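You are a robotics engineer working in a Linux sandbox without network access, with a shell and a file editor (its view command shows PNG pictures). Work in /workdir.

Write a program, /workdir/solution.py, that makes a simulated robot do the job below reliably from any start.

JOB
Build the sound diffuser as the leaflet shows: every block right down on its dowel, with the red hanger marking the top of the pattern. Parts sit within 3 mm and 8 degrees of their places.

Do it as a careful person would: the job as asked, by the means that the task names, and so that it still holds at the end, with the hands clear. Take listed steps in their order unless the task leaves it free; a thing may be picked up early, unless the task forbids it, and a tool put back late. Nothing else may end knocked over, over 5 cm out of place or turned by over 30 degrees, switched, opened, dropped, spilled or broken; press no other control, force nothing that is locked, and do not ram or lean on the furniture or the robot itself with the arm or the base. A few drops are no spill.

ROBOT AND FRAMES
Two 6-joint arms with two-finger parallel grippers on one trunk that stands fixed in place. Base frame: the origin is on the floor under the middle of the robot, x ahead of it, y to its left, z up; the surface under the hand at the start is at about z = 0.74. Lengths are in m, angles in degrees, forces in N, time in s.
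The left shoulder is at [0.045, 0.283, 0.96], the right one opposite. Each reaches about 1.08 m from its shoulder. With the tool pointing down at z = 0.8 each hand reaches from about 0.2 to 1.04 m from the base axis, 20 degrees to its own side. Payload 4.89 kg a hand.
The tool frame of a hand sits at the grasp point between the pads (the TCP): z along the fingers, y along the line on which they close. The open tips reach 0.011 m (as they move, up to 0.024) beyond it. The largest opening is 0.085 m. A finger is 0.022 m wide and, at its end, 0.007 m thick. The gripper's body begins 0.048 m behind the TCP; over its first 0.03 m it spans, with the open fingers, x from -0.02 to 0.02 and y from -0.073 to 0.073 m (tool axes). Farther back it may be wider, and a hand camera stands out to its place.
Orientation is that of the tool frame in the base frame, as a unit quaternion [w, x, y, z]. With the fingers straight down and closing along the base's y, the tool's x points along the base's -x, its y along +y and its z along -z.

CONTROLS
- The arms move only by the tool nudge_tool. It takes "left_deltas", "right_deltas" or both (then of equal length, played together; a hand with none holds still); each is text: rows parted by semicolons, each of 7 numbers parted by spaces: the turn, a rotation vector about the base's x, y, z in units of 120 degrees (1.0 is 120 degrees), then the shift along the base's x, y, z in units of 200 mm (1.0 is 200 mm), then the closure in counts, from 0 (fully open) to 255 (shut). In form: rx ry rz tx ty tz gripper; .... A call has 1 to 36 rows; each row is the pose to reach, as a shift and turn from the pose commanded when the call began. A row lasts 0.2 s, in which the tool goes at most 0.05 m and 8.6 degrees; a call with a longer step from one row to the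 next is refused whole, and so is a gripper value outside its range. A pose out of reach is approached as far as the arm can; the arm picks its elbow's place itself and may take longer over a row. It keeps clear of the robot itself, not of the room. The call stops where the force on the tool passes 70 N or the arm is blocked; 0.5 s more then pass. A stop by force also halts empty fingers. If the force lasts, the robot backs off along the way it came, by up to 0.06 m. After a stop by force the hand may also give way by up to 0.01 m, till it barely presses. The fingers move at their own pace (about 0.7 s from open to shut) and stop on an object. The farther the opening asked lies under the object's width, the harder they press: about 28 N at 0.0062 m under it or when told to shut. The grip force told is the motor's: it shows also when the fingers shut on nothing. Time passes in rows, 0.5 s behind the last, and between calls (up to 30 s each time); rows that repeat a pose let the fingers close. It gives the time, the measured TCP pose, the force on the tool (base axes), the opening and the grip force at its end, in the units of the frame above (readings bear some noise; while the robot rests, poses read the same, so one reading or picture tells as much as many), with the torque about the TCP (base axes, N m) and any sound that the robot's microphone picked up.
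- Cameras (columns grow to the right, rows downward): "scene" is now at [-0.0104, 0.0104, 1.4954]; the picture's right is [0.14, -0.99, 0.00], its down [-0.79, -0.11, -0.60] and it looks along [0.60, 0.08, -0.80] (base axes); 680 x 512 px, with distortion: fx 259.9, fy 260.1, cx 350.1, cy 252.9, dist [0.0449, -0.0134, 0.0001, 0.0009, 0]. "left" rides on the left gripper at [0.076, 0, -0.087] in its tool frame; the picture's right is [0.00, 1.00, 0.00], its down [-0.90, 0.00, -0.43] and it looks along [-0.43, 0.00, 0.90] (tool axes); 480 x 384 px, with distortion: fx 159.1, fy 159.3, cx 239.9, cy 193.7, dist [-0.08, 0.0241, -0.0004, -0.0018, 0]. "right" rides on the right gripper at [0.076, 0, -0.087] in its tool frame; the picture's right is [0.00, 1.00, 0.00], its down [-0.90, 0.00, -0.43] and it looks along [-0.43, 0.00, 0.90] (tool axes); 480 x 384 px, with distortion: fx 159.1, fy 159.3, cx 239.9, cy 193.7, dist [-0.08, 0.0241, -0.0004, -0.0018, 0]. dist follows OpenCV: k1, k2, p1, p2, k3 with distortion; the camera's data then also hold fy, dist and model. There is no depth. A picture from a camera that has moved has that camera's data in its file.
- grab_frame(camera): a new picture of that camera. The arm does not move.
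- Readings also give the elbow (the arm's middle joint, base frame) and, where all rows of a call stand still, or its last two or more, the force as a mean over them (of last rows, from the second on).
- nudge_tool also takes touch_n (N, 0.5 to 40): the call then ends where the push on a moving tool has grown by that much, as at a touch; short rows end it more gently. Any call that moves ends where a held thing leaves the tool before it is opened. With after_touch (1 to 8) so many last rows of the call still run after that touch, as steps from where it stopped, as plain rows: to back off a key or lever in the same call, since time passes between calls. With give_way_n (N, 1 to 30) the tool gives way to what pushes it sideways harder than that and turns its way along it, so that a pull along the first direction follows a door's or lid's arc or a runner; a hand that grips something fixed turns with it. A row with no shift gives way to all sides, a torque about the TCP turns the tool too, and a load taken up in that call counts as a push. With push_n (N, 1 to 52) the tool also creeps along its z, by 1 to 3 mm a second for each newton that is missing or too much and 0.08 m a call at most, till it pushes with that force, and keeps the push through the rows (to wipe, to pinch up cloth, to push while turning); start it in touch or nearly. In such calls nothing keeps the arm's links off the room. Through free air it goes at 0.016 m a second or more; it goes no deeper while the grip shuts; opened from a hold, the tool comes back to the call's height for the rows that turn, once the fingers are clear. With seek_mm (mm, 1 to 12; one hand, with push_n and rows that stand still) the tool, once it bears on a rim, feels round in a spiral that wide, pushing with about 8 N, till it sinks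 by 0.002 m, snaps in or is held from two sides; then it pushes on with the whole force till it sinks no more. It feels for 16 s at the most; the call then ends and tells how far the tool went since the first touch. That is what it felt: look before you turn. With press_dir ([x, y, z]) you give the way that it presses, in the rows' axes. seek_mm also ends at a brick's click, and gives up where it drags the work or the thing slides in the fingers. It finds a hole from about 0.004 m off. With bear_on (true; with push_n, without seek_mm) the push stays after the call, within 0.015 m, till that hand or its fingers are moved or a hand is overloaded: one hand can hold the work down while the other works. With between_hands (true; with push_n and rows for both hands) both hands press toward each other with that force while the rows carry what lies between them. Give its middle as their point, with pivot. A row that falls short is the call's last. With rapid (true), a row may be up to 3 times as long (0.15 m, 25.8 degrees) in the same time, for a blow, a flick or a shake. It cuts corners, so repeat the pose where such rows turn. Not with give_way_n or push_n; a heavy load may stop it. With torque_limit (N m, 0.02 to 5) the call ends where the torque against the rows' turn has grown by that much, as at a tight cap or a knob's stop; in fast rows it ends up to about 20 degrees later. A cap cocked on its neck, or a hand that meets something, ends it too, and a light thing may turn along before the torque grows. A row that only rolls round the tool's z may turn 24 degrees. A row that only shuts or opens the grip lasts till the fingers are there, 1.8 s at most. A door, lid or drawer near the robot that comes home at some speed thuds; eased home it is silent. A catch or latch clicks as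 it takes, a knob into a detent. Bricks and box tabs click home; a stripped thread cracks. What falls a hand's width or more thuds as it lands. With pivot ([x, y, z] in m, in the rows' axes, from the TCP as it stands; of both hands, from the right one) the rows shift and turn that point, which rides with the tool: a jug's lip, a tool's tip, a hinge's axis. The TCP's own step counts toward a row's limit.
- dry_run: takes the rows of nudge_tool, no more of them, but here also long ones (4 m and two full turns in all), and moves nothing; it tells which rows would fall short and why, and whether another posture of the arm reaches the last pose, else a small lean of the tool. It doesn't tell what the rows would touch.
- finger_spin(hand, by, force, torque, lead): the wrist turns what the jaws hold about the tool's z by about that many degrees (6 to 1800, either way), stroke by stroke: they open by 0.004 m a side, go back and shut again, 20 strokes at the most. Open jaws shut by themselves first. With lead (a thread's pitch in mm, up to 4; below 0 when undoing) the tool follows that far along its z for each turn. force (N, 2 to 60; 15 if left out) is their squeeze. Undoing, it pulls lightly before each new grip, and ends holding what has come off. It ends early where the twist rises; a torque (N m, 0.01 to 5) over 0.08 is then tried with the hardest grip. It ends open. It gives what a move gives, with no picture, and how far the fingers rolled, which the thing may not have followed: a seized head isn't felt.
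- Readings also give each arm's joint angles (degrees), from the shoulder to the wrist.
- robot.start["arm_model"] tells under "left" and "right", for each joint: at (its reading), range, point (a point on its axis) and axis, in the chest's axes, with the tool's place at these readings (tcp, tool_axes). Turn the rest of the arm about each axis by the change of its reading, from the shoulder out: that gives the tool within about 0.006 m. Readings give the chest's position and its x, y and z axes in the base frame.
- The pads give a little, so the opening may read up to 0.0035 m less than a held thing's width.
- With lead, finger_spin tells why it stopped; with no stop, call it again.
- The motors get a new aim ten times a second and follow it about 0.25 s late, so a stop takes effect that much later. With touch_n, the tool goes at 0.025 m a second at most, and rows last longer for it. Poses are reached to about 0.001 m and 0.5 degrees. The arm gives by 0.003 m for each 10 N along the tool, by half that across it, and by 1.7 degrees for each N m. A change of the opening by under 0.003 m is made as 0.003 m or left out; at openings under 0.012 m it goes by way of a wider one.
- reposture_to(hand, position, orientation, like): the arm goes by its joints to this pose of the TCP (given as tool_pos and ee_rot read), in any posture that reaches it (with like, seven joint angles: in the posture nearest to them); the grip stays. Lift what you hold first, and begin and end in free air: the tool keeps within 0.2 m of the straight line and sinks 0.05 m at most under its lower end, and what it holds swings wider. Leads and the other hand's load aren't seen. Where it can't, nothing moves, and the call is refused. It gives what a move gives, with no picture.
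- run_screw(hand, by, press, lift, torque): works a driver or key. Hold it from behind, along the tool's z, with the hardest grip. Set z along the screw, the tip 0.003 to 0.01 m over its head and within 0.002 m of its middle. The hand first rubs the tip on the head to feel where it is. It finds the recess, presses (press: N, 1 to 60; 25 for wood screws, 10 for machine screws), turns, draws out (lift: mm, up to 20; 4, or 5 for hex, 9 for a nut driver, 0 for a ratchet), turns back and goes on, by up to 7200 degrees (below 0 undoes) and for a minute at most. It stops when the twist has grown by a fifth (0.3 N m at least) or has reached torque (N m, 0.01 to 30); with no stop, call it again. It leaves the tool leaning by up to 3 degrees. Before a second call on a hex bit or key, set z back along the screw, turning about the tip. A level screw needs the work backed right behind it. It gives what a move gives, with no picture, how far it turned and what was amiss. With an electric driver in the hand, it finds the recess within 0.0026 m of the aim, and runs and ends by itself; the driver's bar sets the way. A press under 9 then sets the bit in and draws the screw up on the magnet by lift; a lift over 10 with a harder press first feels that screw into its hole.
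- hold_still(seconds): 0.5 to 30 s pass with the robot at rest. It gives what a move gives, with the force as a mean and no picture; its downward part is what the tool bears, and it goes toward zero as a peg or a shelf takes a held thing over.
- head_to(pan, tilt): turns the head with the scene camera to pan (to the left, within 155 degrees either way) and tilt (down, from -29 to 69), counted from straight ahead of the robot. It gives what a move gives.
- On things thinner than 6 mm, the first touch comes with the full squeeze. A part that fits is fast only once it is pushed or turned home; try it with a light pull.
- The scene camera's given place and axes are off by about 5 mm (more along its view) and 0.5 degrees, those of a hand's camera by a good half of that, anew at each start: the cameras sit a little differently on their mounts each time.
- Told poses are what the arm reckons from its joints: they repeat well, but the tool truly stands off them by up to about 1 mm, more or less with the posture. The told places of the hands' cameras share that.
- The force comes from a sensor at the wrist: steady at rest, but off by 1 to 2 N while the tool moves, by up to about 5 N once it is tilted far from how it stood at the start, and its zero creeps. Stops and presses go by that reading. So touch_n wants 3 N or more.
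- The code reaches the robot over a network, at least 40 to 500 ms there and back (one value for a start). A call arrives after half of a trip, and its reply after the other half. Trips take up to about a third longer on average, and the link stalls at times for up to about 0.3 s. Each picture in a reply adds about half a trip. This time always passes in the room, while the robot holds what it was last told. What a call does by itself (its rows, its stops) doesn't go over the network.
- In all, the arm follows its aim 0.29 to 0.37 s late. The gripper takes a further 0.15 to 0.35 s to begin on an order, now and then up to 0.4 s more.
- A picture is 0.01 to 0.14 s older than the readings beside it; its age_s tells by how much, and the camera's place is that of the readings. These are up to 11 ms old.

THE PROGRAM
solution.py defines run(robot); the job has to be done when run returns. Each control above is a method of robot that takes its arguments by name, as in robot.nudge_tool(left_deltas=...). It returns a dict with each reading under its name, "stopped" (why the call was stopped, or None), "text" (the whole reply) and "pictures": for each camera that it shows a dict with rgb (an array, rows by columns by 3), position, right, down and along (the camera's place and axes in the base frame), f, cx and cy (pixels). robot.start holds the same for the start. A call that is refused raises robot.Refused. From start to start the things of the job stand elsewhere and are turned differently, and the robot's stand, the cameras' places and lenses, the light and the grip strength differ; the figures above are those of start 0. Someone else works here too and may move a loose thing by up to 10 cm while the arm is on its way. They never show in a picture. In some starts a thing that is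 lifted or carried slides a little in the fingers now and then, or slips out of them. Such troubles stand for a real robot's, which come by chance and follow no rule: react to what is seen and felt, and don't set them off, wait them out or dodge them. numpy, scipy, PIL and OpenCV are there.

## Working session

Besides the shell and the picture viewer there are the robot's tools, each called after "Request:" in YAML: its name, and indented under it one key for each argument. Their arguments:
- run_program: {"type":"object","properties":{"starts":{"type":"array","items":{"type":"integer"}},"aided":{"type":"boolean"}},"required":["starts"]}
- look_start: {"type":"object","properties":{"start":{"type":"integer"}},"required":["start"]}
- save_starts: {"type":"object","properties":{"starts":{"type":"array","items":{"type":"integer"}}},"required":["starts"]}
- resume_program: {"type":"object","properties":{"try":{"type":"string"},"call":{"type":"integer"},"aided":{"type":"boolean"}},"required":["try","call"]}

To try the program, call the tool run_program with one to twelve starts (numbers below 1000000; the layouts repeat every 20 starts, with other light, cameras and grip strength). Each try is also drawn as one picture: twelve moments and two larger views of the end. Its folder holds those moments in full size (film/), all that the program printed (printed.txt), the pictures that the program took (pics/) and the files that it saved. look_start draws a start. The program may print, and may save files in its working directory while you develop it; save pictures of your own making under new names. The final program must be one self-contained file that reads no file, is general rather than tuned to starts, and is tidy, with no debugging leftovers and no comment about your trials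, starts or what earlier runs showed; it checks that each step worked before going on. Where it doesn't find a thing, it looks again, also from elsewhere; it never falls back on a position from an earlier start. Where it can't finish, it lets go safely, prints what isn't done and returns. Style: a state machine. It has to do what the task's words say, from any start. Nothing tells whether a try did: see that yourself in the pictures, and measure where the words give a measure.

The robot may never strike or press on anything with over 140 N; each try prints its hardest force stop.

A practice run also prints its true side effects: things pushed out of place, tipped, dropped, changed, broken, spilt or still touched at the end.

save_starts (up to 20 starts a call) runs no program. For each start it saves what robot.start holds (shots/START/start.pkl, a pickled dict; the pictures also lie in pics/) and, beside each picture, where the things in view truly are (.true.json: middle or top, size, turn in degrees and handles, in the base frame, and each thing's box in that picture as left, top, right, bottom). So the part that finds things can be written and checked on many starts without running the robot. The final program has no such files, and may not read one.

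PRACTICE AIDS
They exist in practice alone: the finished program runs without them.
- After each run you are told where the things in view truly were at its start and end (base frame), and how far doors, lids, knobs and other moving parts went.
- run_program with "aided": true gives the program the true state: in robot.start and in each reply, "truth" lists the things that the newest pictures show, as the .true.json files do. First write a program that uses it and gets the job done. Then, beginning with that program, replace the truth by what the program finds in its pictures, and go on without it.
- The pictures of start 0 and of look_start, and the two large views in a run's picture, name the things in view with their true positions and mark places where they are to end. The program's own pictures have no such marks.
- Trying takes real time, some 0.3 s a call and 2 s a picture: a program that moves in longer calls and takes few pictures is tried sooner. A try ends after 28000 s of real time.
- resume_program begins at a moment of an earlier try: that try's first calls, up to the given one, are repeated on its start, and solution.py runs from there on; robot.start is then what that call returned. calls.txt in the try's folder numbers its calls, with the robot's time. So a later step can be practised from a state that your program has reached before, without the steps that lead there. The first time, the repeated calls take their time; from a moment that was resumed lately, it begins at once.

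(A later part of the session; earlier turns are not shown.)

```bash
cd /workdir; cat dev/parts/6_machine.py
```

```text
# ------------------------------------------------------------------------------- the state machine

class State(Enum):
    FIND_SCENE = auto()
    CALIBRATE = auto()
    SURVEY = auto()
    READ_LEAFLET = auto()
    CHOOSE = auto()
    APPROACH = auto()
    GRASP = auto()
    CARRY = auto()
    INSERT = auto()
    SET_DOWN = auto()
    RELEASE = auto()
    RECOVER = auto()
    INSPECT = auto()
    FINISH = auto()
    DONE = auto()


class Stuck(Exception):
    """The job can't be carried on."""


class Builder:
    """Has a method for each state, which does that step, checks it and returns the next state."""

    def __init__(self, robot):
        self.robot, self.arm, self.world = robot, Arm(robot), World()
        self.mount = np.eye(4)
        self.random = np.random.default_rng(0)
        self.attempts = Counter()
        self.view = self.view_tool = None
        self.job = self.grip = None
        self.failed_inserts = 0
        self.last_seen = None
        self.needs_inspection = False
        self.trouble = None

    def run(self):
        state = State.FIND_SCENE
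        while state is not State.DONE:
            try:
                state = getattr(self, state.name.lower())()
            except Slipped:
                state = State.RECOVER
            except Exception as trouble:  # whatever ends the job, the hand has to let go safely
                self.trouble = self.trouble or trouble
                state = State.DONE if state is State.FINISH else State.FINISH
        self.report()

    def report(self):
        board = self.world.board
        if self.trouble:
            print(f"Stopped: {self.trouble}.")
        undone = [cell for cell in Board.cells() if not board or cell not in board.filled]
        if undone:
            print(f"Not done: no block is right down on the dowels (row, column) {undone}.")
        else:
            print("Done: all blocks are on their dowels.")

    def count(self, what, limit):
        """Counts an attempt at something, and gives up after too many."""
        self.attempts[what] += 1
        if self.attempts[what] > limit:
            raise Stuck(f"could not {what}")

    # ------------------------------------------------------------------------------------ moving

    def parts(self):
        """The hand and what it holds, in the tool's frame."""
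        if self.world.held:
            return hand_boxes(self.arm.gap) + [Box(self.grip, self.world.held.half)]
        return hand_boxes(max(self.arm.gap, self.arm.asked_gap))

    def obstacles(self):
        """What to keep clear of on the way; an empty hand stays over wherever a block may be put."""
        return self.world.obstacles() + ([] if self.world.held else self.world.ceiling())

    def travel(self, goal):
        """Goes to the goal by a clear way. Tells whether it got there."""
        corners = None if goal is None else route(self.arm.pose, goal, self.parts(), self.obstacles())
        return bool(corners) and self.arm.go_by(corners, 0.025 if self.world.held else ROW_SHIFT)

    def hover(self, tool):
        """Goes to the lowest free pose straight over this one. Tells whether it got there."""
        return self.travel(hover_over(tool, self.parts(), self.obstacles()))

    def target(self):
        """The pose of the tool, nearest to its present one, at which the held block is seated."""
        seats = quarter_turns(self.world.board.seat(self.job.cell, self.world.held.colour))
        return min((seat @ invert(self.grip) for seat in seats), key=lambda tool: angle(tool, self.arm.pose))

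    # ----------------------------------------------------------------------------------- looking

    def picture(self):
        """A labelled view from the hand's camera."""
        view = View(self.robot.grab_frame(camera="right")["pictures"]["right"], self.mount)
        view.blockers = moved(self.arm.pose, finger_boxes(self.arm.gap))
        load = moved(self.arm.pose, [Box(self.grip, self.world.held.half)]) if self.world.held else []
        grey = view.mat_colour(self.world.mat, boxes_of(self.world.things()) + load)
        if grey is None:
            grey = self.view.grey if self.view else np.median(view.rgb, (0, 1))
        view.label(grey)
        self.view, self.view_tool = view, self.arm.pose
        return view

    def look(self, focus=None):
        """Takes a picture, forgets things that aren't where they were, and refits those near the focus."""
        view, world = self.picture(), self.world
        if world.held:
            self.check_grip(view)
            view.blockers += world.held.boxes()
            view.labels[np.isfinite(view.ranges(world.held.boxes()))] = LABEL["unseen"]
        for block in list(world.loose):
            boxes = boxes_of(world.things(), block)
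            if focus is not None and distance(block.pose, focus) < 0.13:
                trial = copy(block)
                if block_merit(trial, [view], boxes, spread_of(block, 0.002, 3 * DEG)) > 0.5:
                    block.pose = trial.pose
                    if shows_hole(block, view, boxes):
                        block.turn_over()
            match, count = colour_match(block, [view], boxes)
            if count >= 12 and match < 0.3:
                world.loose.remove(block)
        if world.board_found:
            match, count = colour_match(world.board, [view], boxes_of(world.loose + world.board.blocks()))
            world.board_found = count < 50 or match > 0.25
        return view

    def look_for(self, points, normals, weights, near):
        """Goes to where the camera shows the points best, and looks; None if it can't get there."""
        poses = viewpoints(self.world, self.view, self.view_tool, points, normals, weights, near, self.random)
        for pose in poses[:40]:
            if self.travel(pose):
                return self.look()
        return None

    def look_at(self, spot, bearing):
        """Looks at the surroundings of a spot from close by, from about this side."""
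        points = spot + lattice(*[np.linspace(-0.07, 0.07, 5)] * 2, [0, 0.03])
        side = unit(UP + 0.7 * turn(bearing * UP)[:, 0])
        return self.look_for(points, side, np.ones(len(points)), 0.22)

    def fit_board(self, views):
        """Refits the board to views from close by. Tells whether it is about where it was."""
        world = self.world
        board = refit_board(world.board, views, boxes_of(world.loose))
        world.board, world.board_found = board or world.board, bool(board)
        return world.board_found

    def check_grip(self, view):
        """Fits how the block sits in the fingers: as before, slid up or down, or swivelled."""
        block, boxes = self.world.held, boxes_of(self.world.things())
        expected, across = self.arm.pose @ self.grip, np.abs(self.grip[1, :3]) > 0.99
        options = [(0, 0.0004, 0.15 * DEG, 0), (0, 0.006, 8 * DEG, 0.12)]
        options += [(slide, 0.001, 0.3 * DEG, 0.06) for slide in np.arange(-0.018, 0.0121, 0.002)]
        best = FAIR_MERIT, expected
        for slide, shift, turned, handicap in options:
            block.pose = shifted(expected, slide * UP)
            spread = np.r_[np.where(across, 0.0003, shift), np.where(across | ~across.any(), turned, 0.15 * DEG)]
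            support, _ = fit_pose(block, [view], boxes, spread, search=turned > DEG)
            merit = support - handicap - 8 * distance(block.pose, expected)
            if merit > best[0]:
                best = merit, block.pose
        block.pose = best[1]
        self.note_grip(block)

    def note_grip(self, block):
        grip = invert(self.arm.pose) @ block.pose
        self.grip = between_pads(grip) if self.arm.holds_flat() else grip
        block.pose = self.arm.pose @ self.grip

    def seat_error(self):
        """Looks how far the held block is from its seat; infinite if the board isn't there."""
        if not self.fit_board([self.look()]):
            return np.full(3, np.inf)
        return np.maximum((self.arm.pose - self.target())[:3, 3], (-np.inf, -np.inf, 0))

    def check_seat(self, cell, views):
        """Counts the block of this cell as loose again if it isn't right on its dowel."""
        block = off_seat(self.world.board, cell, views, boxes_of(self.world.loose))
        if block:
            print(f"The {block.colour} block on dowel {cell} doesn't sit right.")
            del self.world.board.filled[cell]
            self.world.loose.append(block)

    # ------------------------------------------------------------------------------------ states

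    def find_scene(self):
        """Takes the hands out of the head camera's way and finds the table, the board and the leaflet."""
        world, arm = self.world, self.arm
        self.count("find the table, the board and the leaflet", 6)
        aside = tool_pose(np.array(RIGHT_REST), -UP, 0)
        if not (arm.rest_left() and arm.go_by([at_height(arm.pose, max(arm.pose[2, 3], aside[2, 3])), aside])):
            return State.FIND_SCENE
        view = View(self.robot.grab_frame(camera="scene")["pictures"]["scene"])
        found = find_table(view)
        if found:
            world.table, world.mat = found
            world.walls = Walls(world.table)
            world.board, world.leaflet = find_board(world.table, [view]), find_leaflet(world.table, view)
            world.board_found = bool(world.board and world.leaflet)
            if world.board_found:
                return State.CALIBRATE
        self.robot.head_to(pan=self.random.uniform(-25, 25), tilt=self.random.uniform(35, 60))
        return State.FIND_SCENE

    def calibrate(self):
        """Looks at the board from several sides to learn how the hand's camera truly sits."""
        world, views = self.world, []
        self.count("calibrate the hand's camera on the board", 4)
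        for roll, height in ((0, 0.17), (-100, 0.05), (0, 0.05), (100, 0.05)):
            point = np.r_[world.board.pose[:2, 3], CEILING_Z + height]
            for retreat in (0, 0.05, 0.1):
                if self.travel(tool_pose(point + retreat * unit(SHOULDER - point), -UP, roll * DEG)):
                    views.append(self.picture())
                    break
        board = find_board(world.table, views) if len(views) > 2 else None
        mount, support = fit_mount(board, views, self.mount) if board else (None, 0)
        if support < 0.7:
            return State.FIND_SCENE
        self.mount, world.board = mount, board
        fit_pose(world.leaflet, views, [], [0.012, 0.012, 0.012, DEG, DEG, 1.5 * DEG])
        fit_pose(world.walls, views, world.leaflet.boxes(), resting_spread(world.walls, 0.008, 0.5 * DEG, 1e-5))
        return State.SURVEY

    def survey(self):
        """Looks wherever there is a clue or most is still unseen, until everything is found."""
        world, views = self.world, []
        self.count("keep track of the parts", 60)
        points = world.table.spots(0.03, 0.045, [0.04])
        weights = 1.0 * (box_distance(world.leaflet.boxes()[0], points) > 0.02)
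        clue, self.last_seen = self.last_seen, None
        anchor = world.board.pose[:3, 3] if clue is None else clue
        clue = clue if world.board_found else anchor
        for number in range(16):
            if clue is None or number % 5 > 2:
                view = self.look_for(points, UP, weights, 0.45)
            else:
                view = self.look_at(clue, np.pi + 2.2 * number)
            if view is None:
                continue
            views = [*views[-3:], view]
            weights = weights * np.where(view.sees(points, boxes_of(world.things())), 0.1, 1)
            if not world.board_found:
                board = find_board(world.table, views, world.board, boxes_of(world.things()))
                world.board, world.board_found = board or world.board, bool(board)
            if world.board_found:
                clues = world.find_blocks(views, SURE_MERIT if number < 4 else FAIR_MERIT, self.random)
                clue = min(clues, key=lambda spot: np.linalg.norm(spot - anchor), default=None)
            if world.is_known():
                break
        if not world.board_found:
            raise Stuck("could not find the board")
        world.written_off += world.missing()
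        return State.CARRY if world.held else State.CHOOSE if world.plan else State.READ_LEAFLET

    def read_leaflet(self):
        """Reads from the leaflet's plan which colour goes on which dowel."""
        world = self.world
        self.count("read the leaflet", 8)
        points = plan_points(world.leaflet, lattice(*[(-0.015, 0.015)] * 2))[:, :, 4].reshape(-1, 3)
        view = self.look_for(points, world.leaflet.pose[:3, 2], np.ones(len(points)), 0.2)
        if view:
            fit_pose(world.leaflet, [view], boxes_of(world.loose), [0.004, 0.004, 0.004, *[0.5 * DEG] * 3])
            world.plan = read_plan(world.leaflet, view, boxes_of(world.loose))
        return State.CHOOSE if world.plan else State.READ_LEAFLET

    def choose(self):
        """Plans the next move of a block, keeping to the leaflet's order of colours."""
        world = self.world
        if self.trouble:
            return State.FINISH
        if not world.is_known():
            return State.SURVEY
        for block in world.strays():
            for cell in world.open_cells(block.colour):
                if is_seated(world.board, cell, block):
                    world.board.filled[cell] = block.colour
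                    world.loose.remove(block)
        if self.needs_inspection and not world.strays():
            return State.INSPECT
        if not world.loose:
            return State.FINISH
        colour = world.blocks_due()[0].colour
        self.count(f"set the {colour} blocks", 40)
        self.job = next_job(world)
        if self.job:
            return State.APPROACH
        self.count(f"get a grip on a {colour} block", 4)
        strays = world.strays()
        world.loose = [block for block in world.loose if block.colour != colour and block not in strays]
        return State.SURVEY

    def approach(self):
        """Goes over the block, and looks whether it is still there and can be taken as planned."""
        world, (block, grip, gap, _) = self.world, self.job
        self.arm.asked_gap, expected = gap, block.pose
        if not self.hover(block.pose @ invert(grip)):
            world.failed_grasps.append(block.pose @ invert(grip))
            return State.CHOOSE
        view = self.look(focus=block.pose)
        boxes = boxes_of(world.things(), block)
        if block in world.loose and block_merit(copy(block), [view], boxes, spread_of(block, 0.001, DEG)) < 0.35:
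            world.loose.remove(block)
        if not world.is_known() or distance(block.pose, expected) > 0.01 or angle(block.pose, expected) > 15 * DEG:
            return State.CHOOSE
        gap, _ = opening_for(block, grip, world.obstacles(without=block))
        if gap is None or hover_over(block.pose @ invert(grip), hand_boxes(gap), self.obstacles()) is None:
            return State.CHOOSE
        self.arm.asked_gap = gap
        return State.GRASP

    def grasp(self):
        """Goes down round the block, shuts the fingers on it and fits how it sits in them."""
        world, arm, block = self.world, self.arm, self.job.block
        tool, opening = block.pose @ invert(self.job.grip), arm.asked_gap
        world.loose.remove(block)
        if arm.lower_to(tool) and arm.squeeze():
            view = self.picture()
            self.note_grip(block)
            spread = spread_of(block, 0.002, (1 if arm.holds_flat() else 8) * DEG)
            if block_merit(block, [view], boxes_of(world.things()), spread) > 0.25:
                world.held, self.failed_inserts = block, 0
                self.note_grip(block)
                return State.CARRY
        arm.set_gap(opening)
        world.failed_grasps.append(tool)
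        self.last_seen = block.pose[:3, 3]
        return State.SURVEY

    def carry(self):
        """Takes the block over its dowel, and looks there at the board and at the block."""
        world, cell, block = self.world, self.job.cell, self.world.held
        if not world.is_known():
            return State.SURVEY
        if cell is None or not self.arm.holds_flat() or self.failed_inserts > 2:
            return State.SET_DOWN
        self.count(f"set a block on dowel {cell}", 20)
        seats = quarter_turns(world.board.seat(cell, block.colour))
        tool = placement(world, block, self.grip, seats, SEAT_LEAN, self.arm.pose)
        if tool is None:
            return State.SET_DOWN
        if self.hover(tool) and self.fit_board([self.look()]):
            if world.is_known() and np.linalg.norm((self.target() - tool)[:2, 3]) < 0.006:
                return State.INSERT
        return State.CARRY

    def insert(self):
        """Lowers the block between its neighbours onto the dowel, until it is right down."""
        arm, cell, tool = self.arm, self.job.cell, self.target()
        ledges = [0, DOWEL_Z - FLOOR_Z]
        ledges += [BLOCK_HEIGHT[colour] for other, colour in self.world.board.filled.items()
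                   if np.abs(np.subtract(other, cell)).max() == 1]
        arm.lower_to(tool, tool[2, 3] + np.array(ledges))
        height = arm.pose[2, 3] - tool[2, 3]
        if height < 0.02:
            arm.press(height + 0.01)
        error = self.seat_error()
        if error[2] > SEAT_OFFSET and np.hypot(*error[:2]) < 0.0025:
            arm.seek(3)
            error = self.seat_error()
        if np.linalg.norm(error) < SEAT_OFFSET:
            return State.RELEASE
        self.failed_inserts += 1
        if self.failed_inserts == 2:
            self.world.board_found = False
        return State.CARRY

    def set_down(self):
        """Puts the block on a free spot of the table, standing if it can."""
        world, arm, block = self.world, self.arm, self.world.held
        self.count("set a block down", 60)
        self.job = self.job._replace(cell=None)
        for handy, upright in itertools.product((True, False), repeat=2):
            goals = table_goals(world, block, upright, handy)
            tool = placement(world, block, self.grip, goals, TABLE_LEAN, arm.pose)
            if tool is not None:
                break
        else:
            raise Stuck("found no place to set a block down")
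        goal = tool @ self.grip
        if not self.hover(tool):
            return State.CARRY
        self.look()
        tool = goal @ invert(self.grip)
        if not world.is_known() or angle(tool, arm.pose) > 5 * DEG:
            return State.CARRY
        arm.lower_to(shifted(tool, -0.008 * UP), [tool[2, 3]])
        if arm.pose[2, 3] > tool[2, 3] + 0.012:
            self.last_seen = goal[:3, 3]
            return State.SURVEY
        block.pose = goal
        return State.RELEASE

    def release(self):
        """Lets go, rises and looks whether the block has stayed where it was put."""
        world, cell, block = self.world, self.job.cell, self.world.held
        self.arm.set_gap(self.arm.gap + RELEASE_ROOM)
        world.held = None
        if cell:
            world.board.filled[cell] = block.colour
        else:
            world.loose.append(block)
        self.hover(self.arm.pose)
        view = self.look(focus=None if cell else block.pose)
        if cell and self.fit_board([view]):
            self.check_seat(cell, [view])
        self.needs_inspection |= not world.loose
        return State.CHOOSE

    def recover(self):
        """Notes that the block has slipped out: it has to be found, and may have hit others."""
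        print(f"The {self.world.held.colour} block has slipped out of the fingers.")
        self.world.held, self.needs_inspection = None, True
        self.last_seen = np.r_[self.arm.pose[:2, 3], TABLE_Z + 0.03]
        self.arm.set_gap(OPEN_GAPS[0])
        return State.SURVEY

    def inspect(self):
        """Looks at the board from three sides, whether each block on it sits right."""
        world = self.world
        self.count("keep the blocks on the board in place", 25)
        middle = world.board.pose[:3, 3] + DOWEL_Z * UP
        views = [view for view in (self.look_at(middle, side * DEG) for side in (140, 260, 20)) if view]
        if world.is_known() and self.fit_board(views):
            for cell in list(world.board.filled):
                self.check_seat(cell, views)
            self.needs_inspection = False
            world.written_off.clear()
        return State.CHOOSE

    def finish(self):
        """Puts down anything that is still held, and takes the hand clear."""
        world, arm = self.world, self.arm
        self.attempts["finish"] += 1
        if world.held and self.attempts["finish"] == 1:
            return State.SET_DOWN
        if world.held:
            arm.lower_to(at_height(arm.pose, TABLE_Z))
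        if arm.loaded:
            arm.set_gap(arm.gap + RELEASE_ROOM)
            world.held = None
        if not (world.board and world.leaflet and self.travel(tool_pose(np.array(RIGHT_REST), -UP, 0))):
            arm.go_by([raised(arm.pose, RIGHT_REST[2])])
        return State.DONE


def run(robot):
    Builder(robot).run()
```

```bash
cd /workdir; cat dev/parts/5_planning.py dev/parts/4_arm.py
```

```text
# ---------------------------------------------------------------------------------------- planning

TRANSIT_ROOM, CLOSE_ROOM, LEAST_ROOM = 0.013, 0.0025, 0.0005
CEILING_Z = TABLE_Z + FLOOR_Z + max(BLOCK_HEIGHT.values())  # no block stands higher
TOP_Z = 1.12
OPEN_GAPS, RELEASE_ROOM = (0.064, 0.055, 0.048), 0.011
BITE = 0.008  # from the finger tips to the middle of where they hold
SEAT_LEAN, TABLE_LEAN = 31 * DEG, 61 * DEG

# A block, its pose in the tool's frame, the opening to take it with, and its cell (None: the table).
Job = namedtuple("Job", "block grip gap cell")


class World:
    """What the robot knows of the work place."""

    def __init__(self):
        self.table = self.walls = self.mat = self.leaflet = self.board = self.plan = None
        self.board_found = False
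        self.loose = []
        self.held = None
        self.written_off = Counter()
        self.failed_grasps = []

    def missing(self):
        """How many blocks of each colour are not accounted for."""
        blocks = [*self.board.blocks(), *self.loose, *filter(None, [self.held])]
        return (Counter(dict.fromkeys(BLOCK_HEIGHT, GRID)) - Counter(block.colour for block in blocks)
                - self.written_off)

    def is_known(self):
        return self.board_found and not self.missing()

    def things(self):
        return [self.leaflet, *([self.board] if self.board_found else []), *self.loose]

    def strays(self):
        """The loose blocks that lie on the board or against it."""
        return [block for block in self.loose if clearance(block.boxes(), self.board.boxes()) < 0.002]

    def blocks_due(self):
        """The loose blocks of the colour that comes first in the leaflet's order."""
        colour = min((block.colour for block in self.loose), key=BLOCK_HEIGHT.get, default=None)
        return [block for block in self.loose if block.colour == colour]

    def open_cells(self, colour):
        return [cell for cell in Board.cells() if self.plan[cell] == colour and cell not in self.board.filled]

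    def ceiling(self):
        """The space that an unknown block may take up, on the table or on top of the board."""
        pile = max([DOWEL_Z] + [FLOOR_Z + BLOCK_HEIGHT[colour] for colour in self.board.filled.values()])
        over_board = [box_between((-0.11, -0.11, 0), (0.11, 0.11, pile + BLOCK_HEIGHT[colour]))
                      for colour in self.missing()]
        return self.table.slab(0, CEILING_Z - TABLE_Z) + moved(self.board.pose, over_board)

    def obstacles(self, without=None):
        left_hand = box_between(np.add(LEFT_REST, (-0.15, -0.08, -0.03)), np.add(LEFT_REST, (0.08, 0.2, 0.4)))
        boxes = [left_hand, *grown(self.leaflet.boxes(), 0.002), *grown(self.walls.boxes(), 0.005),
                 *self.board.dowels(), *boxes_of([self.table, self.board, *self.loose], without)]
        return boxes if self.is_known() else boxes + self.ceiling()

    def find_blocks(self, views, least_merit, random):
        """Adds the missing blocks that the views show. Returns spots where others may be.

        Blocks that don't rest flat on the table are looked for only once few are missing.
        """
        few = self.missing().total() <= 3
        resting = resting_guesses(self.table, views, self.missing(), boxes_of(self.things()))
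        self.loose += confirm_blocks(resting, views, self.missing(), boxes_of(self.things()),
                                     SURE_MERIT if few else FAIR_MERIT)
        if not few:
            return []
        guesses, clues = [block for block in resting if block not in self.loose], []
        known = boxes_of([self.walls, *self.things()]) + self.table.slab(-0.1, 0, -0.025)
        for colour in self.missing():
            alike = [block for block in self.loose + self.board.blocks() if block.colour == colour]
            traces = Traces(colour, views, known, boxes_of([self.walls, self.leaflet, *alike]))
            for spot in traces.spots(self.table, 2):
                clues.append(spot)
                guesses += traces.guesses(spot, random) if len(views) > 1 else []
        self.loose += confirm_blocks(guesses, views, self.missing(), boxes_of(self.things()), least_merit)
        return [spot for spot in clues if all(box_distance(box, spot) > 0.01 for box in boxes_of(self.loose))]


def raised(tool, z):
    """The pose straight over this one at the height z, or as near to it as the arm reaches."""
    for height in np.arange(z, tool[2, 3], -0.01):
        if arm_boxes(at_height(tool, height)):
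            return at_height(tool, height)
    return tool


def route(start, goal, parts, boxes):
    """The corners of the lowest clear way: up, across and down; None if there is none.

    To anything that the arm can't rise clear of, the way comes no closer than the arm is now.
    """
    if room_for([goal], parts, boxes) < TRANSIT_ROOM:
        return None
    top = [raised(start, TOP_Z)]
    if room_for(top, parts, boxes) < TRANSIT_ROOM:
        boxes = [Box(box.pose, box.half - max(TRANSIT_ROOM + 0.001 - room_for(top, parts, [box]), 0))
                 for box in boxes]
    inward = (start[:3, 3] + goal[:3, 3] + RIGHT_REST) / 3 * (1, 1, 0) + TABLE_Z * UP
    detours = [[], [tool_pose(inward, -UP, (roll_of(start) + roll_of(goal)) / 2)]]
    detours += [[shifted(pose, 0.12 * turn(bearing * DEG * UP)[:, 0])]
                for bearing in (180, 225, 135) for pose in (start, goal)]
    for detour in detours:
        for z in np.arange(min(start[2, 3], goal[2, 3]), TOP_Z, 0.02 if detour else 0.01):
            corners = [raised(pose, z) for pose in (start, *detour, goal)] + [goal]
            if room_for(corners, parts, boxes) >= TRANSIT_ROOM and all(
                    room_for(glide(a, b, 0.015), parts, boxes) >= TRANSIT_ROOM for a, b in zip(corners, corners[1:])):
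                return corners
    return None


def hover_over(tool, parts, boxes):
    """The lowest pose straight over this one from which the hand may travel; None if there is none."""
    for rise in np.arange(0.01, 0.25, 0.003):
        if room_for([shifted(tool, rise * UP)], parts, boxes) > TRANSIT_ROOM + 0.001:
            return shifted(tool, rise * UP)
    return None


def shaft_over(tool, rise):
    """Poses on the vertical way down to this one."""
    return [shifted(tool, height * UP) for height in np.linspace(0, rise, 2 + int(rise / 0.025))]


@lru_cache(maxsize=None)
def grips(colour, awkward):
    """The ways to hold a block, each as a cost and the block's pose in the tool's frame.

    The plain ways take it well in by two sides. The awkward ways also take it by two corners, by
    its two ends, or with the very tips of the fingers.
    """
    top = BLOCK_HEIGHT[colour] / 2
    depth = min(0.020, top + 0.0005)
    ways = []
    for side, skew, tilt in itertools.product(range(0, 360, 90), (-30, -15, -7, 0, 7, 15, 30, 45),
                                              np.arange(-180, 180, 7.5) * DEG):
        rotation = turn((side + skew) * DEG * UP) @ turn((np.pi + tilt) * Y_AXIS)
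        along, steep, flat = rotation[:, 2], abs(np.cos(tilt)), abs(np.sin(tilt))
        end = -np.sign(along[2]) * UP
        near_end = (top - depth + BITE * steep + 0.011 * flat) * end
        cost = 0.8 * abs(np.sin(2 * skew * DEG))
        ways += [(cost, near_end / 3, rotation)] if flat > 0.45 else []
        ways += [(cost, near_end, rotation)] if steep > 0.55 else []
        if abs(skew) < 10:
            surface = top * end * (steep > 0.2) - BLOCK_SIDE / 2 * unit(along * (1, 1, 0)) * (flat > 0.2)
            deep, shallow = (0.013, 0.007) if min(steep, flat) > 0.2 else (0.010, 0.002)
            ways += [(cost + 0.2, surface + deep * along, rotation),
                     (cost + 0.4, surface + shallow * along, rotation)]
    for yaw, side, back in itertools.product(range(0, 360, 15), (-90, 90), (0, 0.009, 0.017)):
        rotation = turn(yaw * DEG * UP) @ turn(side * DEG * X_AXIS)
        ways += [(0.3 + 15 * back, -back * rotation[:, 2], rotation)] if 2 * top < OPEN_GAPS[0] else []
    return [(cost, invert(pose_of(bite - (finger_reach(BLOCK_SIDE) - BITE) * rotation[:, 2], rotation)))
            for cost, bite, rotation in ways if awkward or cost < 0.01]


def opening_for(block, grip, boxes):
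    """The best opening with which the hand gets down to this grip, and the room that it then has."""
    tool = block.pose @ invert(grip)
    shaft = shaft_over(tool, max(CEILING_Z + 0.05 - tool[2, 3], 0.05))
    best = None, LEAST_ROOM
    if room_for(shaft, hand_boxes(BLOCK_SIDE), boxes) < LEAST_ROOM:
        return best
    for gap in OPEN_GAPS:
        room = min(room_for(shaft, hand_boxes(gap), boxes + block.boxes()), 0.01)
        if room > best[1]:
            best = gap, room
    return best


def is_handy(block, boxes):
    """Whether a grip is free that takes the block straight from above or, if it lies, stands it up."""
    lean = 0 if block.is_upright() else 45 * DEG
    return any(opening_for(block, grip, boxes)[1] > 2 * CLOSE_ROOM for _, grip in grips(block.colour, False)
               if abs(lean_of(block.pose @ invert(grip)) - lean) < DEG and abs(lean_of(grip) - lean) < DEG)


def placement(world, block, grip, goals, lean_limit, near):
    """The best pose of the tool that puts a block, held like this, at one of the goals; or None."""
    width = 2 * np.abs(grip[1, :3]) @ block.half
    boxes, parts = world.obstacles(without=block), hand_boxes(width) + finger_boxes(width + RELEASE_ROOM)
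    tools = [tool for tool in (goal @ invert(grip) for goal in goals) if lean_of(tool) < lean_limit]
    for tool in sorted(tools, key=lambda tool: distance(tool, near) + 0.05 * abs(roll_of(tool) - roll_of(near))):
        if room_for(shaft_over(tool, CEILING_Z + 0.02 - TABLE_Z), parts, boxes) > 0.001:
            return tool
    return None


def table_goals(world, block, upright, handy=True):
    """Poses for a block, standing or lying, at roomy spots of the table, away from blocks due before it."""
    things, obstacles = boxes_of([world.walls, *world.things()], block), world.obstacles(without=block)
    spots = world.table.spots(0.02, 0.045, [0])
    room = np.min([box_distance(box, spots + 0.015 * UP) for box in things], 0)
    merit = np.minimum(np.minimum(room, world.table.inset(spots) - 0.03), 0.12)
    merit -= 0.5 * np.maximum(np.linalg.norm((spots - SHOULDER)[:, :2], axis=1) - 0.78, 0)
    merit -= 0.05 * np.linalg.norm(spots - block.pose[:3, 3], axis=1)
    for other in world.blocks_due():
        if other.half[2] < block.half[2]:
            merit[np.linalg.norm((spots - other.pose[:3, 3])[:, :2], axis=1) < 0.14] -= 0.5
    posture = pose_of(block.half[2] * UP) if upright else pose_of(block.half[0] * UP, turn(90 * DEG * Y_AXIS))
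    goals, used = [], 0
    for _ in range(16):
        spot = spots[merit.argmax()]
        merit[np.linalg.norm(spots - spot, axis=1) < 0.05] = -1
        placed = [Block(block.colour, pose_of(spot, turn(yaw * DEG * UP)) @ posture)
                  for yaw in range(0, 90 if upright else 360, 30)]
        placed = [there for there in placed
                  if clearance(there.boxes(), things) > 0.012 and (not handy or is_handy(there, obstacles))]
        goals += [goal for there in placed for goal in quarter_turns(there.pose)]
        used += bool(placed)
        if used == 3:
            break
    return goals


def best_job(world, blocks, cell, goals_for, awkward=False):
    """The easiest way to take one of the blocks to one of its goals; None if there is no way."""
    lean_limit, options = SEAT_LEAN if cell else TABLE_LEAN, []
    for block in blocks:
        goals = goals_for(block)
        verticals = np.array([goal[2, :3] for goal in goals]).reshape(-1, 3)
        for cost, grip in grips(block.colour, awkward):
            tool = block.pose @ invert(grip)
            goal_lean = np.arccos(np.clip(np.max(-verticals @ grip[2, :3], initial=-1), -1, 1))
            if lean_of(tool) < TABLE_LEAN and goal_lean < lean_limit and abs(tool[2, 1]) < 0.75:
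                failures = sum(distance(tool, other) < 0.02 and angle(tool, other) < 10 * DEG
                               for other in world.failed_grasps)
                cost += np.hypot(lean_of(tool), goal_lean) + 0.02 * abs(roll_of(tool)) + 0.15 * failures
                options.append((cost, block, grip, tool, goals))
    best, least = None, np.inf
    for cost, block, grip, tool, goals in sorted(options, key=lambda option: option[0]):
        if cost >= least:
            break
        gap, room = opening_for(block, grip, world.obstacles(without=block))
        cost += 25 * (0.01 - room) + 200 * max(CLOSE_ROOM - room, 0)
        if (room > (LEAST_ROOM if awkward else CLOSE_ROOM) and cost < least
                and placement(world, block, grip, goals, lean_limit, tool) is not None
                and hover_over(tool, hand_boxes(gap), world.obstacles() + world.ceiling()) is not None):
            best, least = Job(block, grip, gap, cell), cost
    return best


def next_job(world):
    """Clears the board of strays; then seats a block that is due or, failing that, makes way for one."""
    strays, blocks = world.strays(), world.blocks_due()
    colour = blocks[0].colour
    hindrances = [other for other in world.loose if other not in blocks
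                  and min(distance(other.pose, block.pose) for block in blocks) < 0.12]

    @lru_cache(maxsize=None)
    def stand(block):
        return table_goals(world, block, upright=True)

    @lru_cache(maxsize=None)
    def lay(block):
        return table_goals(world, block, upright=False)

    def seat(cell):
        return lambda block: quarter_turns(world.board.seat(cell, colour)) if block.is_upright() else []

    choices = [(strays, None, goals, awkward) for awkward in (False, True) for goals in (stand, lay)]
    choices += [(blocks, cell, seat(cell)) for cell in world.open_cells(colour)]
    choices += [(blocks, None, stand), (blocks, None, lay), (hindrances, None, stand),
                (blocks, None, stand, True), (blocks, None, lay, True)]
    return next(filter(None, (best_job(world, *choice) for choice in choices)), None)


def viewpoints(world, view, tool, points, normals, weights, near, random):
    """Poses of the tool from which its camera shows most of the points well, best first.

    `view` was taken with the tool at `tool`; a point is shown in full from within `near`, face on.
    """
    def merit(pose, boxes):
        other = view.moved_by(pose @ invert(tool))
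        sight, pixels = other.eye - points, other.project(points)
        quality = np.clip((sight * normals).sum(1) * near / (sight ** 2).sum(1), 0, 1)
        free = other.shows(pixels, 30) & (other.labels_at(pixels) != LABEL["unseen"])
        return (weights * quality)[free & ~hidden(other.eye, points, boxes)].sum() * (1 - 0.1 * lean_of(pose))

    poses = []
    for target in random.choice(points, 700, p=weights / weights.sum()):
        point = np.r_[target[:2] + random.normal(0, 0.13, 2), random.uniform(CEILING_Z + 0.04, 1.1)]
        pose = tool_pose(point, unit(np.r_[random.normal(0, 0.3, 2), -1]), random.uniform(-0.9, 0.9) * ROLL_LIMIT)
        if arm_boxes(pose):
            poses.append(pose)
    poses = sorted(poses, key=lambda pose: -merit(pose, []))[:80]
    return sorted(poses, key=lambda pose: -merit(pose, boxes_of(world.things())))


# ----------------------------------------------------------------------------------------- the arm

SHOULDER = np.array([0.06, -0.42, 0.96])  # where the first two axes of the right arm cross
UPPER_ARM, FOREARM, WRIST_OFFSET, WRIST_LINK, HAND_LENGTH = 0.425, 0.392, 0.134, 0.100, 0.242
LIMB_RADIUS = 0.042
ROLL_LIMIT = 168 * DEG
FULL_GAP, EMPTY_GAP, SQUEEZE_GAP = 0.0853, 0.020, 0.015
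LEFT_REST, RIGHT_REST = (0.30, 0.52, 1.12), (0.45, -0.30, 1.10)
ROW_SHIFT, ROW_TURN, MAX_ROWS = 0.04, 8 * DEG, 36


def finger_reach(gap):
    """How far the finger tips stand beyond the TCP; the fingers swing on links."""
    return np.sqrt(0.05715 ** 2 - (gap / 2 - 0.005) ** 2) - 0.0321


def finger_boxes(gap):
    """The fingers, their links and the palm, in the tool's frame."""
    inner, tip = gap / 2, finger_reach(gap)
    joint = pose_of((0, inner + 0.026, tip - 0.051), turn(np.arcsin((0.036 - inner) / 0.048) * X_AXIS))
    finger = [box_between((-0.011, inner, tip - 0.007), (0.011, inner + 0.007, tip)),
              box_between((-0.011, inner, tip - 0.042), (0.011, inner + 0.0135, tip - 0.007)),
              box_between((-0.016, inner, tip - 0.058), (0.016, inner + 0.028, tip - 0.042)),
              box_between((-0.020, 0.015, -0.095), (0.020, inner + 0.026, tip - 0.058)),
              box_between((-0.016, 0.030, -0.095), (0.016, 0.064, tip - 0.09)),
              *moved(joint, [box_between((-0.016, -0.007, -0.055), (0.016, 0.007, 0.007), 0.005)])]
    palm = box_between((-0.02, -0.03, -0.1), (0.02, 0.03, -0.048))
    return [palm, *finger, *moved(spun(np.eye(4), np.pi), finger)]


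def hand_boxes(gap):
    """The whole hand, with its camera, in the tool's frame."""
    return finger_boxes(gap) + [box_between((-0.055, -0.022, -0.125), (0.097, 0.022, -0.080)),
                                box_between((-0.041, -0.041, -0.305), (0.041, 0.041, -0.080), 0.02)]


def limb(start, end):
    """The arm's casing between two points that differ along one axis."""
    return box_between(np.subtract(start, LIMB_RADIUS), np.add(end, LIMB_RADIUS), LIMB_RADIUS)


def wrist_frame(point, along):
    """The frame at the wrist's centre: x along the wrist's link, y across the plane of the arm."""
    wrist = point - HAND_LENGTH * along
    pan = heading(wrist - SHOULDER) - np.arcsin(min(1.0, WRIST_OFFSET / np.hypot(*(wrist - SHOULDER)[:2])))
    across = np.array([-np.sin(pan), np.cos(pan), 0])
    normal = unit(along - (along @ across) * across)
    link = np.array([-normal[2] * across[1], normal[2] * across[0], normal[0] * across[1] - normal[1] * across[0]])
    return pose_of(wrist, np.column_stack([link, across, -normal]))


def tool_pose(point, along, roll):
    """The tool's pose at a point, pointing along a direction, with the last joint at `roll`."""
    side = turn(roll * along) @ -wrist_frame(point, along)[:3, 0]
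    return pose_of(point, np.column_stack([side, turn(90 * DEG * along) @ side, along]))


def roll_of(tool):
    link = wrist_frame(tool[:3, 3], tool[:3, 2])[:3, 0]
    return np.arctan2(link @ tool[:3, 1], -link @ tool[:3, 0])


def lean_of(tool):
    return np.arccos(np.clip(-tool[2, 2], -1, 1))


def arm_boxes(tool):
    """The wrist and the forearm with the tool at this pose; None if the arm can't take the pose."""
    wrist = wrist_frame(tool[:3, 3], tool[:3, 2])
    across = wrist[:3, 1]
    end = apply(wrist, (-WRIST_LINK, -WRIST_OFFSET, 0))
    span = np.linalg.norm(end - SHOULDER)
    if (not 0.2 < span < UPPER_ARM + FOREARM - 0.007 or abs(roll_of(tool)) > ROLL_LIMIT
            or abs(tool[:3, 2] @ across) > np.sin(60 * DEG)):
        return None
    bend = np.arccos((span ** 2 + FOREARM ** 2 - UPPER_ARM ** 2) / (2 * span * FOREARM))
    forward = turn(bend * across) @ (end - SHOULDER) / span
    forearm = pose_of(end, np.column_stack([forward, across, turn(-90 * DEG * across) @ forward]))
    casings = [limb((-WRIST_LINK - 0.02, 0, 0), (0, 0, 0)),
               limb((-WRIST_LINK, -WRIST_OFFSET - 0.02, 0), (-WRIST_LINK, 0, 0))]
    return moved(wrist, casings) + moved(forearm, [limb((-FOREARM, 0, 0), (0, 0, 0))])


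def glide(start, end, shift=ROW_SHIFT, turned=ROW_TURN):
    """Poses in even steps after `start` up to `end`, turning the way that the last joint allows."""
    first, last = (np.r_[pose[:3, 3], pose[:3, 2], roll_of(pose)] for pose in (start, end))
    count = max(1, int(np.ceil(max(distance(start, end) / shift, angle(start, end) / turned))))
    while True:
        poses = [tool_pose(row[:3], unit(row[3:6]), row[6]) for row in np.linspace(first, last, count + 1)]
        if max(map(angle, poses, poses[1:])) <= turned:
            return poses[1:]
        count += 1 + count // 8


def room_for(tools, parts, boxes):
    """The least clearance of the arm, with these parts on its tool, at any of the poses."""
    movers = []
    for tool in tools:
        arm = arm_boxes(tool)
        if arm is None:
            return -1.0
        movers += arm + moved(tool, parts)
    return clearance(movers, boxes)


class Slipped(Exception):
    """What the hand held has left the fingers."""


class Arm:
    """Sends the right arm along poses and keeps its latest readings."""

    def __init__(self, robot):
        self.robot, self.reply = robot, robot.start
        self.asked_gap, self.loaded = self.gap, False

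    @property
    def pose(self):
        w, x, y, z = self.reply["right_ee_rot"]
        return pose_of(self.reply["right_tool_pos"], Rotation.from_quat([x, y, z, w]).as_matrix())

    @property
    def gap(self):
        return self.reply["right_finger_gap"]

    def holds_flat(self):
        return abs(self.gap - BLOCK_SIDE) < 0.002

    @staticmethod
    def rows(start, poses, gap):
        closure = round(255 * max(0.0, 1 - gap / FULL_GAP))
        rows = [np.r_[turn_vector(pose[:3, :3] @ start[:3, :3].T) / (120 * DEG), (pose - start)[:3, 3] / 0.2]
                for pose in poses]
        return "; ".join(" ".join(f"{value:.5f}" for value in row) + f" {closure}" for row in rows)

    def follow(self, poses, **options):
        """Goes through the poses, a row for each. Tells whether it got through without a stop."""
        start = self.pose
        while poses:
            count = 1
            while count < min(len(poses), MAX_ROWS) and angle(start, poses[count]) < 160 * DEG:
                count += 1
            self.reply = self.robot.nudge_tool(right_deltas=self.rows(start, poses[:count], self.asked_gap),
                                               **options)
            if self.loaded and self.gap < EMPTY_GAP:
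                self.loaded = False
                raise Slipped
            if self.reply["stopped"]:
                return False
            start, poses = poses[count - 1], poses[count:]
        return True

    def go_by(self, corners, shift=ROW_SHIFT):
        """Goes from corner to corner, with a pause at each so that none is cut, and comes to rest."""
        poses = []
        for start, end in zip([self.pose, *corners], corners):
            if distance(start, end) > 0.0003 or angle(start, end) > 0.1 * DEG:
                poses += glide(start, end, shift) + [end]
        return self.follow(poses + corners[-1:]) and distance(self.pose, corners[-1]) < 0.005

    def lower_to(self, goal, levels=()):
        """Goes down to the goal until it touches, creeping past the heights at which it might."""
        z = self.pose[2, 3]
        poses = [at_height(goal, z)] * 2
        while z > goal[2, 3]:
            free = min([z - level - 0.003 for level in levels if z > level - 0.002], default=1.0)
            z = max(z - np.clip(free, 0.0017, 0.02), goal[2, 3])
            poses.append(at_height(goal, z))
        return self.follow(poses, touch_n=5)

    def press(self, depth):
        """Creeps straight down by up to this depth, until it pushes firmly."""
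        self.follow([shifted(self.pose, -way * UP) for way in np.arange(0.002, depth, 0.002)], touch_n=15)

    def seek(self, width_mm):
        """Feels round for a hole below the held block, and presses it in."""
        self.follow([self.pose] * 2, push_n=12, seek_mm=width_mm, press_dir=[0, 0, -1])

    def set_gap(self, gap):
        self.asked_gap, self.loaded = gap, False
        self.follow([self.pose])

    def squeeze(self):
        """Shuts the fingers, and tells whether there is something between them."""
        self.set_gap(SQUEEZE_GAP)
        self.loaded = self.gap > EMPTY_GAP
        return self.loaded

    def rest_left(self):
        """Takes the left hand up and aside. Tells whether it got there."""
        start = pose_of(self.reply["left_tool_pos"])
        corners = [start, at_height(start, max(start[2, 3], LEFT_REST[2])), pose_of(LEFT_REST)]
        poses = [pose_of(point) for a, b in zip(corners, corners[1:])
                 for point in np.linspace(a[:3, 3], b[:3, 3], 2 + int(distance(a, b) / ROW_SHIFT))[1:]]
        self.reply = self.robot.nudge_tool(left_deltas=self.rows(start, poses[:MAX_ROWS], FULL_GAP))
        return np.linalg.norm(np.subtract(self.reply["left_tool_pos"], LEFT_REST)) < 0.03
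```

```bash
cd /workdir/dev; ls ../runs | tail -8; for s in 30 31 35; do echo == $s; python story.py 013_start$s | cut -c1-260; done; cat drops.py rec.py
```

```text
012_start29
013_start30
013_start31
013_start32
013_start33
013_start34
013_start35
013_start48
== 30
FIND_SCENE CALIBRATE:PPPP SURVEY:PP READ_LEAFLET 
17 wh(0.602 -0.189 0.752 z1.00 e1 t0)>(0, 1) l0 A G C I:T!T!P R 
30 wh(0.690 -0.302 0.752 z1.00 e1 t0)>(1, 2) l0 A G C I:T!T!PS!P R 
45 wh(0.369 -0.037 0.752 z1.00 e1 t0)>(2, 0) l0 A G C I DROP SURVEY:PP wh(0.577 0.053 0.779 z0.91 e1 t25) 
59 wh(0.577 0.053 0.779 z0.91 e1 t25)>T l9 A G C D:PT! R 
70 INSPECT:PPP 
76 wh(0.322 0.035 0.753 z1.00 e1 t0)>(2, 0) l0 A G C I:TT!P R 
89 wh(0.441 -0.047 0.753 z1.00 e1 t0)>(3, 3) l0 A G C I:T!T!PS!P R 
104 or(0.348 0.108 0.765 z1.00 e1 t0)>(0, 3) l0 A G C I:TT!P R 
117 or(0.752 -0.159 0.765 z1.00 e1 t0)>(1, 1) l0 A G C I DROP SURVEY:PP or(0.545 0.177 0.759 z0.00 e1 t90) 
131 INSPECT:PPP 
137 or(0.565 -0.268 0.765 z1.00 e1 t0)>(1, 1) l0 A G:T SURVEY or(0.623 -0.330 0.765 z1.00 e1 t0) 
144 or(0.623 -0.330 0.765 z1.00 e1 t0)>(1, 1) l0 A G C C SURVEY  C I:T!PSP C I:T!PSP C SURVEY  C DROP SURVEY:PPPPPPPPPPPPPPPP  
207 INSPECT:PPP 
214 SURVEY:PPPPPPPPPPPPPPPP bl(0.521 -0.124 0.778 z1.00 e1 t0) 
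251 wh(0.663 0.042 0.772 z1.00 e2 t0)>T l0 A G C D:PT! R 
262 wh(0.626 -0.175 0.753 z1.00 e2 t0)>(1, 2) l0 A G C I:T!T!P R 
275 or(0.424 0.162 0.765 z1.00 e1 t0)>(1, 1) l8 A 
277 or(0.424 0.162 0.765 z1.00 e1 t0)>(1, 1) l23 A G C I:T!T!P R 
290 or(0.546 0.177 0.759 z-0.00 e1 t90)>T l8 A G C D:PT! R 
301 or(0.668 -0.216 0.759 z-0.00 e2 t90)>T l38 A G C D:PT! R 
312 or(0.668 -0.217 0.765 z1.00 e1 t0)>(2, 2) l0 A G C I:T!T!P R 
325 bl(0.521 -0.124 0.778 z1.00 e2 t0)>(0, 0) l0 A G C I:TT!P R 
338 bl(0.462 0.210 0.778 z1.00 e1 t0)>(1, 3) l0 A G C I DROP SURVEY:PPPPP bl(0.712 0.048 0.848 z1.00 e1 t0) 
358 bl(0.712 0.048 0.848 z1.00 e1 t0)>T l0 A G C D:PT! R 
369 INSPECT:PPP 
375 SURVEY:PPPPPPPPPPPPPPPP  
415 bl(0.708 -0.084 0.778 z1.00 e2 t0)>(1, 3) l0 A G C I:T!T!P R 
428 bl(0.780 -0.289 0.777 z1.00 e2 t0)>(2, 1) l0 A G C I:TT!P R 
441 bl(0.554 -0.133 0.777 z1.00 e1 t0)>(3, 2) l0 A G C I:T!T!P R 
454 br(0.785 -0.059 0.790 z1.00 e2 t0)>(0, 2) l0 A G C I:TT!P R 
467 br(0.872 -0.172 0.790 z1.00 e260 t0)>(1, 0) l0 A G C I:T!T!P R 
480 br(0.432 0.043 0.790 z1.00 e1 t0)>(2, 3) l0 A G C I:T!T!P C I:T!PS!P R 
499 br(0.487 0.109 0.790 z1.00 e1 t0)>(3, 1) l0 A G C I:T!T!P R 
512 INSPECT:PPP 
518 SURVEY:PPPPPPPPPPPPPPPP  
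551 FINISH 
== 31
FIND_SCENE CALIBRATE:PPPP SURVEY:PPPPPP READ_LEAFLET 
27 wh(0.351 0.043 0.752 z1.00 e1 t0)>(0, 1) l0 A G C I:TT!P R 
40 wh(0.398 -0.024 0.752 z1.00 e1 t0)>(1, 2) l0 A G C I:TT!P R 
53 wh(0.761 -0.197 0.752 z1.00 e1 t0)>(2, 0) l0 A G C I:TT!P R 
66 wh(0.707 -0.273 0.753 z1.00 e1 t0)>(3, 3) l0 A G C I DROP SURVEY wh(0.389 -0.049 0.753 z1.00 e1 t180) 
78 INSPECT:PPP 
84 wh(0.389 -0.049 0.753 z1.00 e1 t180)>(3, 3) l0 A 
86 wh(0.389 -0.049 0.753 z-1.00 e1 t180)>T l45 A G C D C D C D C D C D C D C D C D C D C D C D C D C D C D C D C D C D C D C D C D C D C D C D C D C D C D C D C D C D C D C D C D C D C D C D C D C D C D C D C D C D C D C D C D C D C D C D C D C D C D C D C D C
== 35
FIND_SCENE:! FIND_SCENE:! FIND_SCENE CALIBRATE:PPPP SURVEY:PP READ_LEAFLET 
19 wh(0.493 -0.112 0.753 z1.00 e2 t0)>(0, 1) l0 A G C I:TT!P R 
32 wh(0.757 -0.257 0.752 z1.00 e1 t0)>(1, 2) l0 A G C I:T!T!PS!P R 
47 wh(0.640 -0.200 0.752 z1.00 e1 t0)>(2, 0) l0 A G C I:T!T!PS!P R 
62 wh(0.269 0.050 0.752 z1.00 e2 t0)>(3, 3) l0 A G C I:T!T!P R 
75 or(0.487 -0.198 0.765 z1.00 e1 t0)>(0, 3) l0 A G C I:T!TP R 
88 or(0.394 0.181 0.765 z1.00 e2 t0)>(1, 1) l0 A G C I:T!T!PS!P R 
103 or(0.299 0.118 0.765 z1.00 e2 t0)>(2, 2) l0 A G C I:T!PS!P R 
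118 or(0.830 -0.237 0.765 z1.00 e1 t0)>(3, 0) l8 A G C I DROP SURVEY:PPP or(0.393 0.030 0.759 z0.00 e1 t90) 
135 INSPECT:PPP 
144 or(0.393 0.030 0.759 z0.00 e1 t90)>T l0 A G C D:PT! R 
156 or(0.610 -0.191 0.760 z0.00 e2 t90)>T l37 A G C D:PT! R 
167 or(0.610 -0.190 0.765 z1.00 e1 t0)>(3, 0) l0 A G C I:TT!P R 
180 bl(0.680 -0.077 0.778 z1.00 e1 t0)>(0, 0) l0 A G C I:T!T!P R 
193 bl(0.361 0.085 0.778 z1.00 e1 t0)>(1, 3) l0 A G C I:T!T!P R 
206 bl(0.780 -0.136 0.778 z1.00 e1 t0)>(2, 1) l0 A G C I:TT!P C I:T!P C SURVEY  C DROP SURVEY:PPPPPPPPPPPPPPPP  
261 INSPECT:PPP 
268 SURVEY:PPPPPPPPPPPPPPPP  
305 bl(0.490 0.227 0.778 z1.00 e2 t0)>(2, 1) l7 A G C I:TT!P R 
319 br(0.864 -0.119 0.790 z1.00 e160 t0)>(0, 2) l0 A G C I:T!T!P R 
332 br(0.455 0.148 0.790 z1.00 e1 t0)>(1, 0) l0 A G C I:T!T!P R 
345 br(0.768 0.009 0.790 z1.00 e2 t0)>(2, 3) l0 A G C I:T!T!P R 
358 br(0.530 0.177 0.790 z1.00 e1 t0)>(3, 1) l0 A G C I DROP SURVEY:PP br(0.427 -0.041 0.759 z0.00 e1 t90) 
373 br(0.427 -0.041 0.759 z0.00 e1 t90)>T l45 A G C D:PT! R 
384 INSPECT:PPP 
390 SURVEY:PPPPPPPPPPPPPPPP  
423 br(0.666 -0.189 0.790 z1.00 e1 t0)>(3, 1) l0 A G C I:TT!P R 
436 INSPECT:PPP 
443 SURVEY:PPPPPPPPPPPPPPPP  
477 FINISH 


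def _hook(b):
    """Practice only: lets the block fall now and then, and spoils the board's pose, to exercise the recovery."""
    rng = np.random.default_rng(int(b.arm.pose[0, 3] * 1e4)); insert, carry, choose = b.insert, b.carry, b.choose; n = Counter()
    def fall(goal):
        if b.hover(goal):
            n[b.world.held.colour] += 1
            b.arm.loaded = False; b.arm.asked_gap = 0.05
            way = np.r_[rng.normal(0, 0.008, 2), 0.004] * (rng.random() < 0.6)
            b.arm.follow([shifted(b.arm.pose, way * k) for k in range(1, 6)])
            raise Slipped
        return State.CARRY
    def g():
        if n[b.world.held.colour] < 1 and rng.random() < 0.22:
            return fall(shifted(b.arm.pose, np.r_[rng.normal(0, 0.035, 2), rng.uniform(-0.01, 0.02)]))
        return insert()
    def h():
        if b.job.cell and b.world.is_known() and n[b.world.held.colour] < 2 and rng.random() < 0.12:
            way = (b.world.board.pose - b.arm.pose)[:3, 3] * (1, 1, 0) * rng.uniform(0, 0.6)
            return fall(shifted(b.arm.pose, way + rng.uniform(0.02, 0.07) * UP))
        return carry()
    def k():
        if b.world.is_known() and n['board'] < 1 and rng.random() < 0.03:
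            n['board'] += 1; a = rng.uniform(0, 7)
            b.world.board.pose = spun(shifted(b.world.board.pose, rng.uniform(0.01, 0.05) * np.array([np.cos(a), np.sin(a), 0])), rng.normal(0, 0.1))
        return choose()
    b.insert, b.carry, b.choose = g, h, k


# ---- development only: records replies and states
import pickle, time, traceback, io, contextlib
class _Rec:
    def __init__(s, robot):
        s._r = robot; s.Refused = robot.Refused; s.start = robot.start; s.log = []
        s._keep('start', {}, robot.start)
    def _keep(s, name, kw, rep):
        r = {k: v for k, v in rep.items() if k not in ('pictures', 'text')}
        r['pictures'] = {c: {**p, 'rgb': cv2.imencode('.png', p['rgb'])[1]} for c, p in (rep.get('pictures') or {}).items()}
        s.log.append(('call', name, kw, r))
    def __getattr__(s, name):
        def f(**kw):
            rep = getattr(s._r, name)(**kw); s._keep(name, kw, rep); return rep
        return f
def _snap(b):
    w = b.world
    return dict(board=w.board and (w.board.pose.copy(), dict(w.board.filled), w.board_found), loose=[(x.colour, x.pose.copy()) for x in w.loose],
                held=w.held and w.held.colour, grip=b.grip, tool=b.arm.pose, cell=b.job and b.job.cell, mount=b.mount, clock=b.arm.reply['clock'],
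                table=w.table and (w.table.pose, w.table.half), walls=w.walls and w.walls.pose, leaflet=w.leaflet and w.leaflet.pose, mat=w.mat, plan=w.plan,
                job=b.job and (b.job.block.colour, b.job.block.pose, b.job.grip, b.job.gap), grey=b.view and b.view.grey)
_hook = lambda b: None
def run(robot):
    rec = _Rec(robot); b = Builder(rec); t0 = time.time(); tb = []
    _hook(b)
    def wrap(st):
        f = getattr(b, st.name.lower())
        def g():
            c = time.process_time(); r = 'ERROR'
            try:
                r = f(); return r
            except Slipped: r = State.RECOVER; raise
            except Exception: tb.append(traceback.format_exc()[-700:]); raise
            finally: rec.log.append(('state', st.name, getattr(r, 'name', r), dict(_snap(b), cpu=time.process_time() - c, rt=time.time() - t0)))
        setattr(b, st.name.lower(), g)
    for st in State:
        if st is not State.DONE: wrap(st)
    out = io.StringIO()
    try:
        with contextlib.redirect_stdout(out): b.run()
    finally:
        open('out.txt', 'w').write(out.getvalue() + '\n'.join(tb)); pickle.dump(rec.log, open('log.pkl', 'wb'))
    print(out.getvalue().splitlines()[-1][-200:], [t[-250:] for t in tb[:1]], 'real %.0fs' % (time.time() - t0), 'calls', sum(x[0] == 'call' for x in rec.log))
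```

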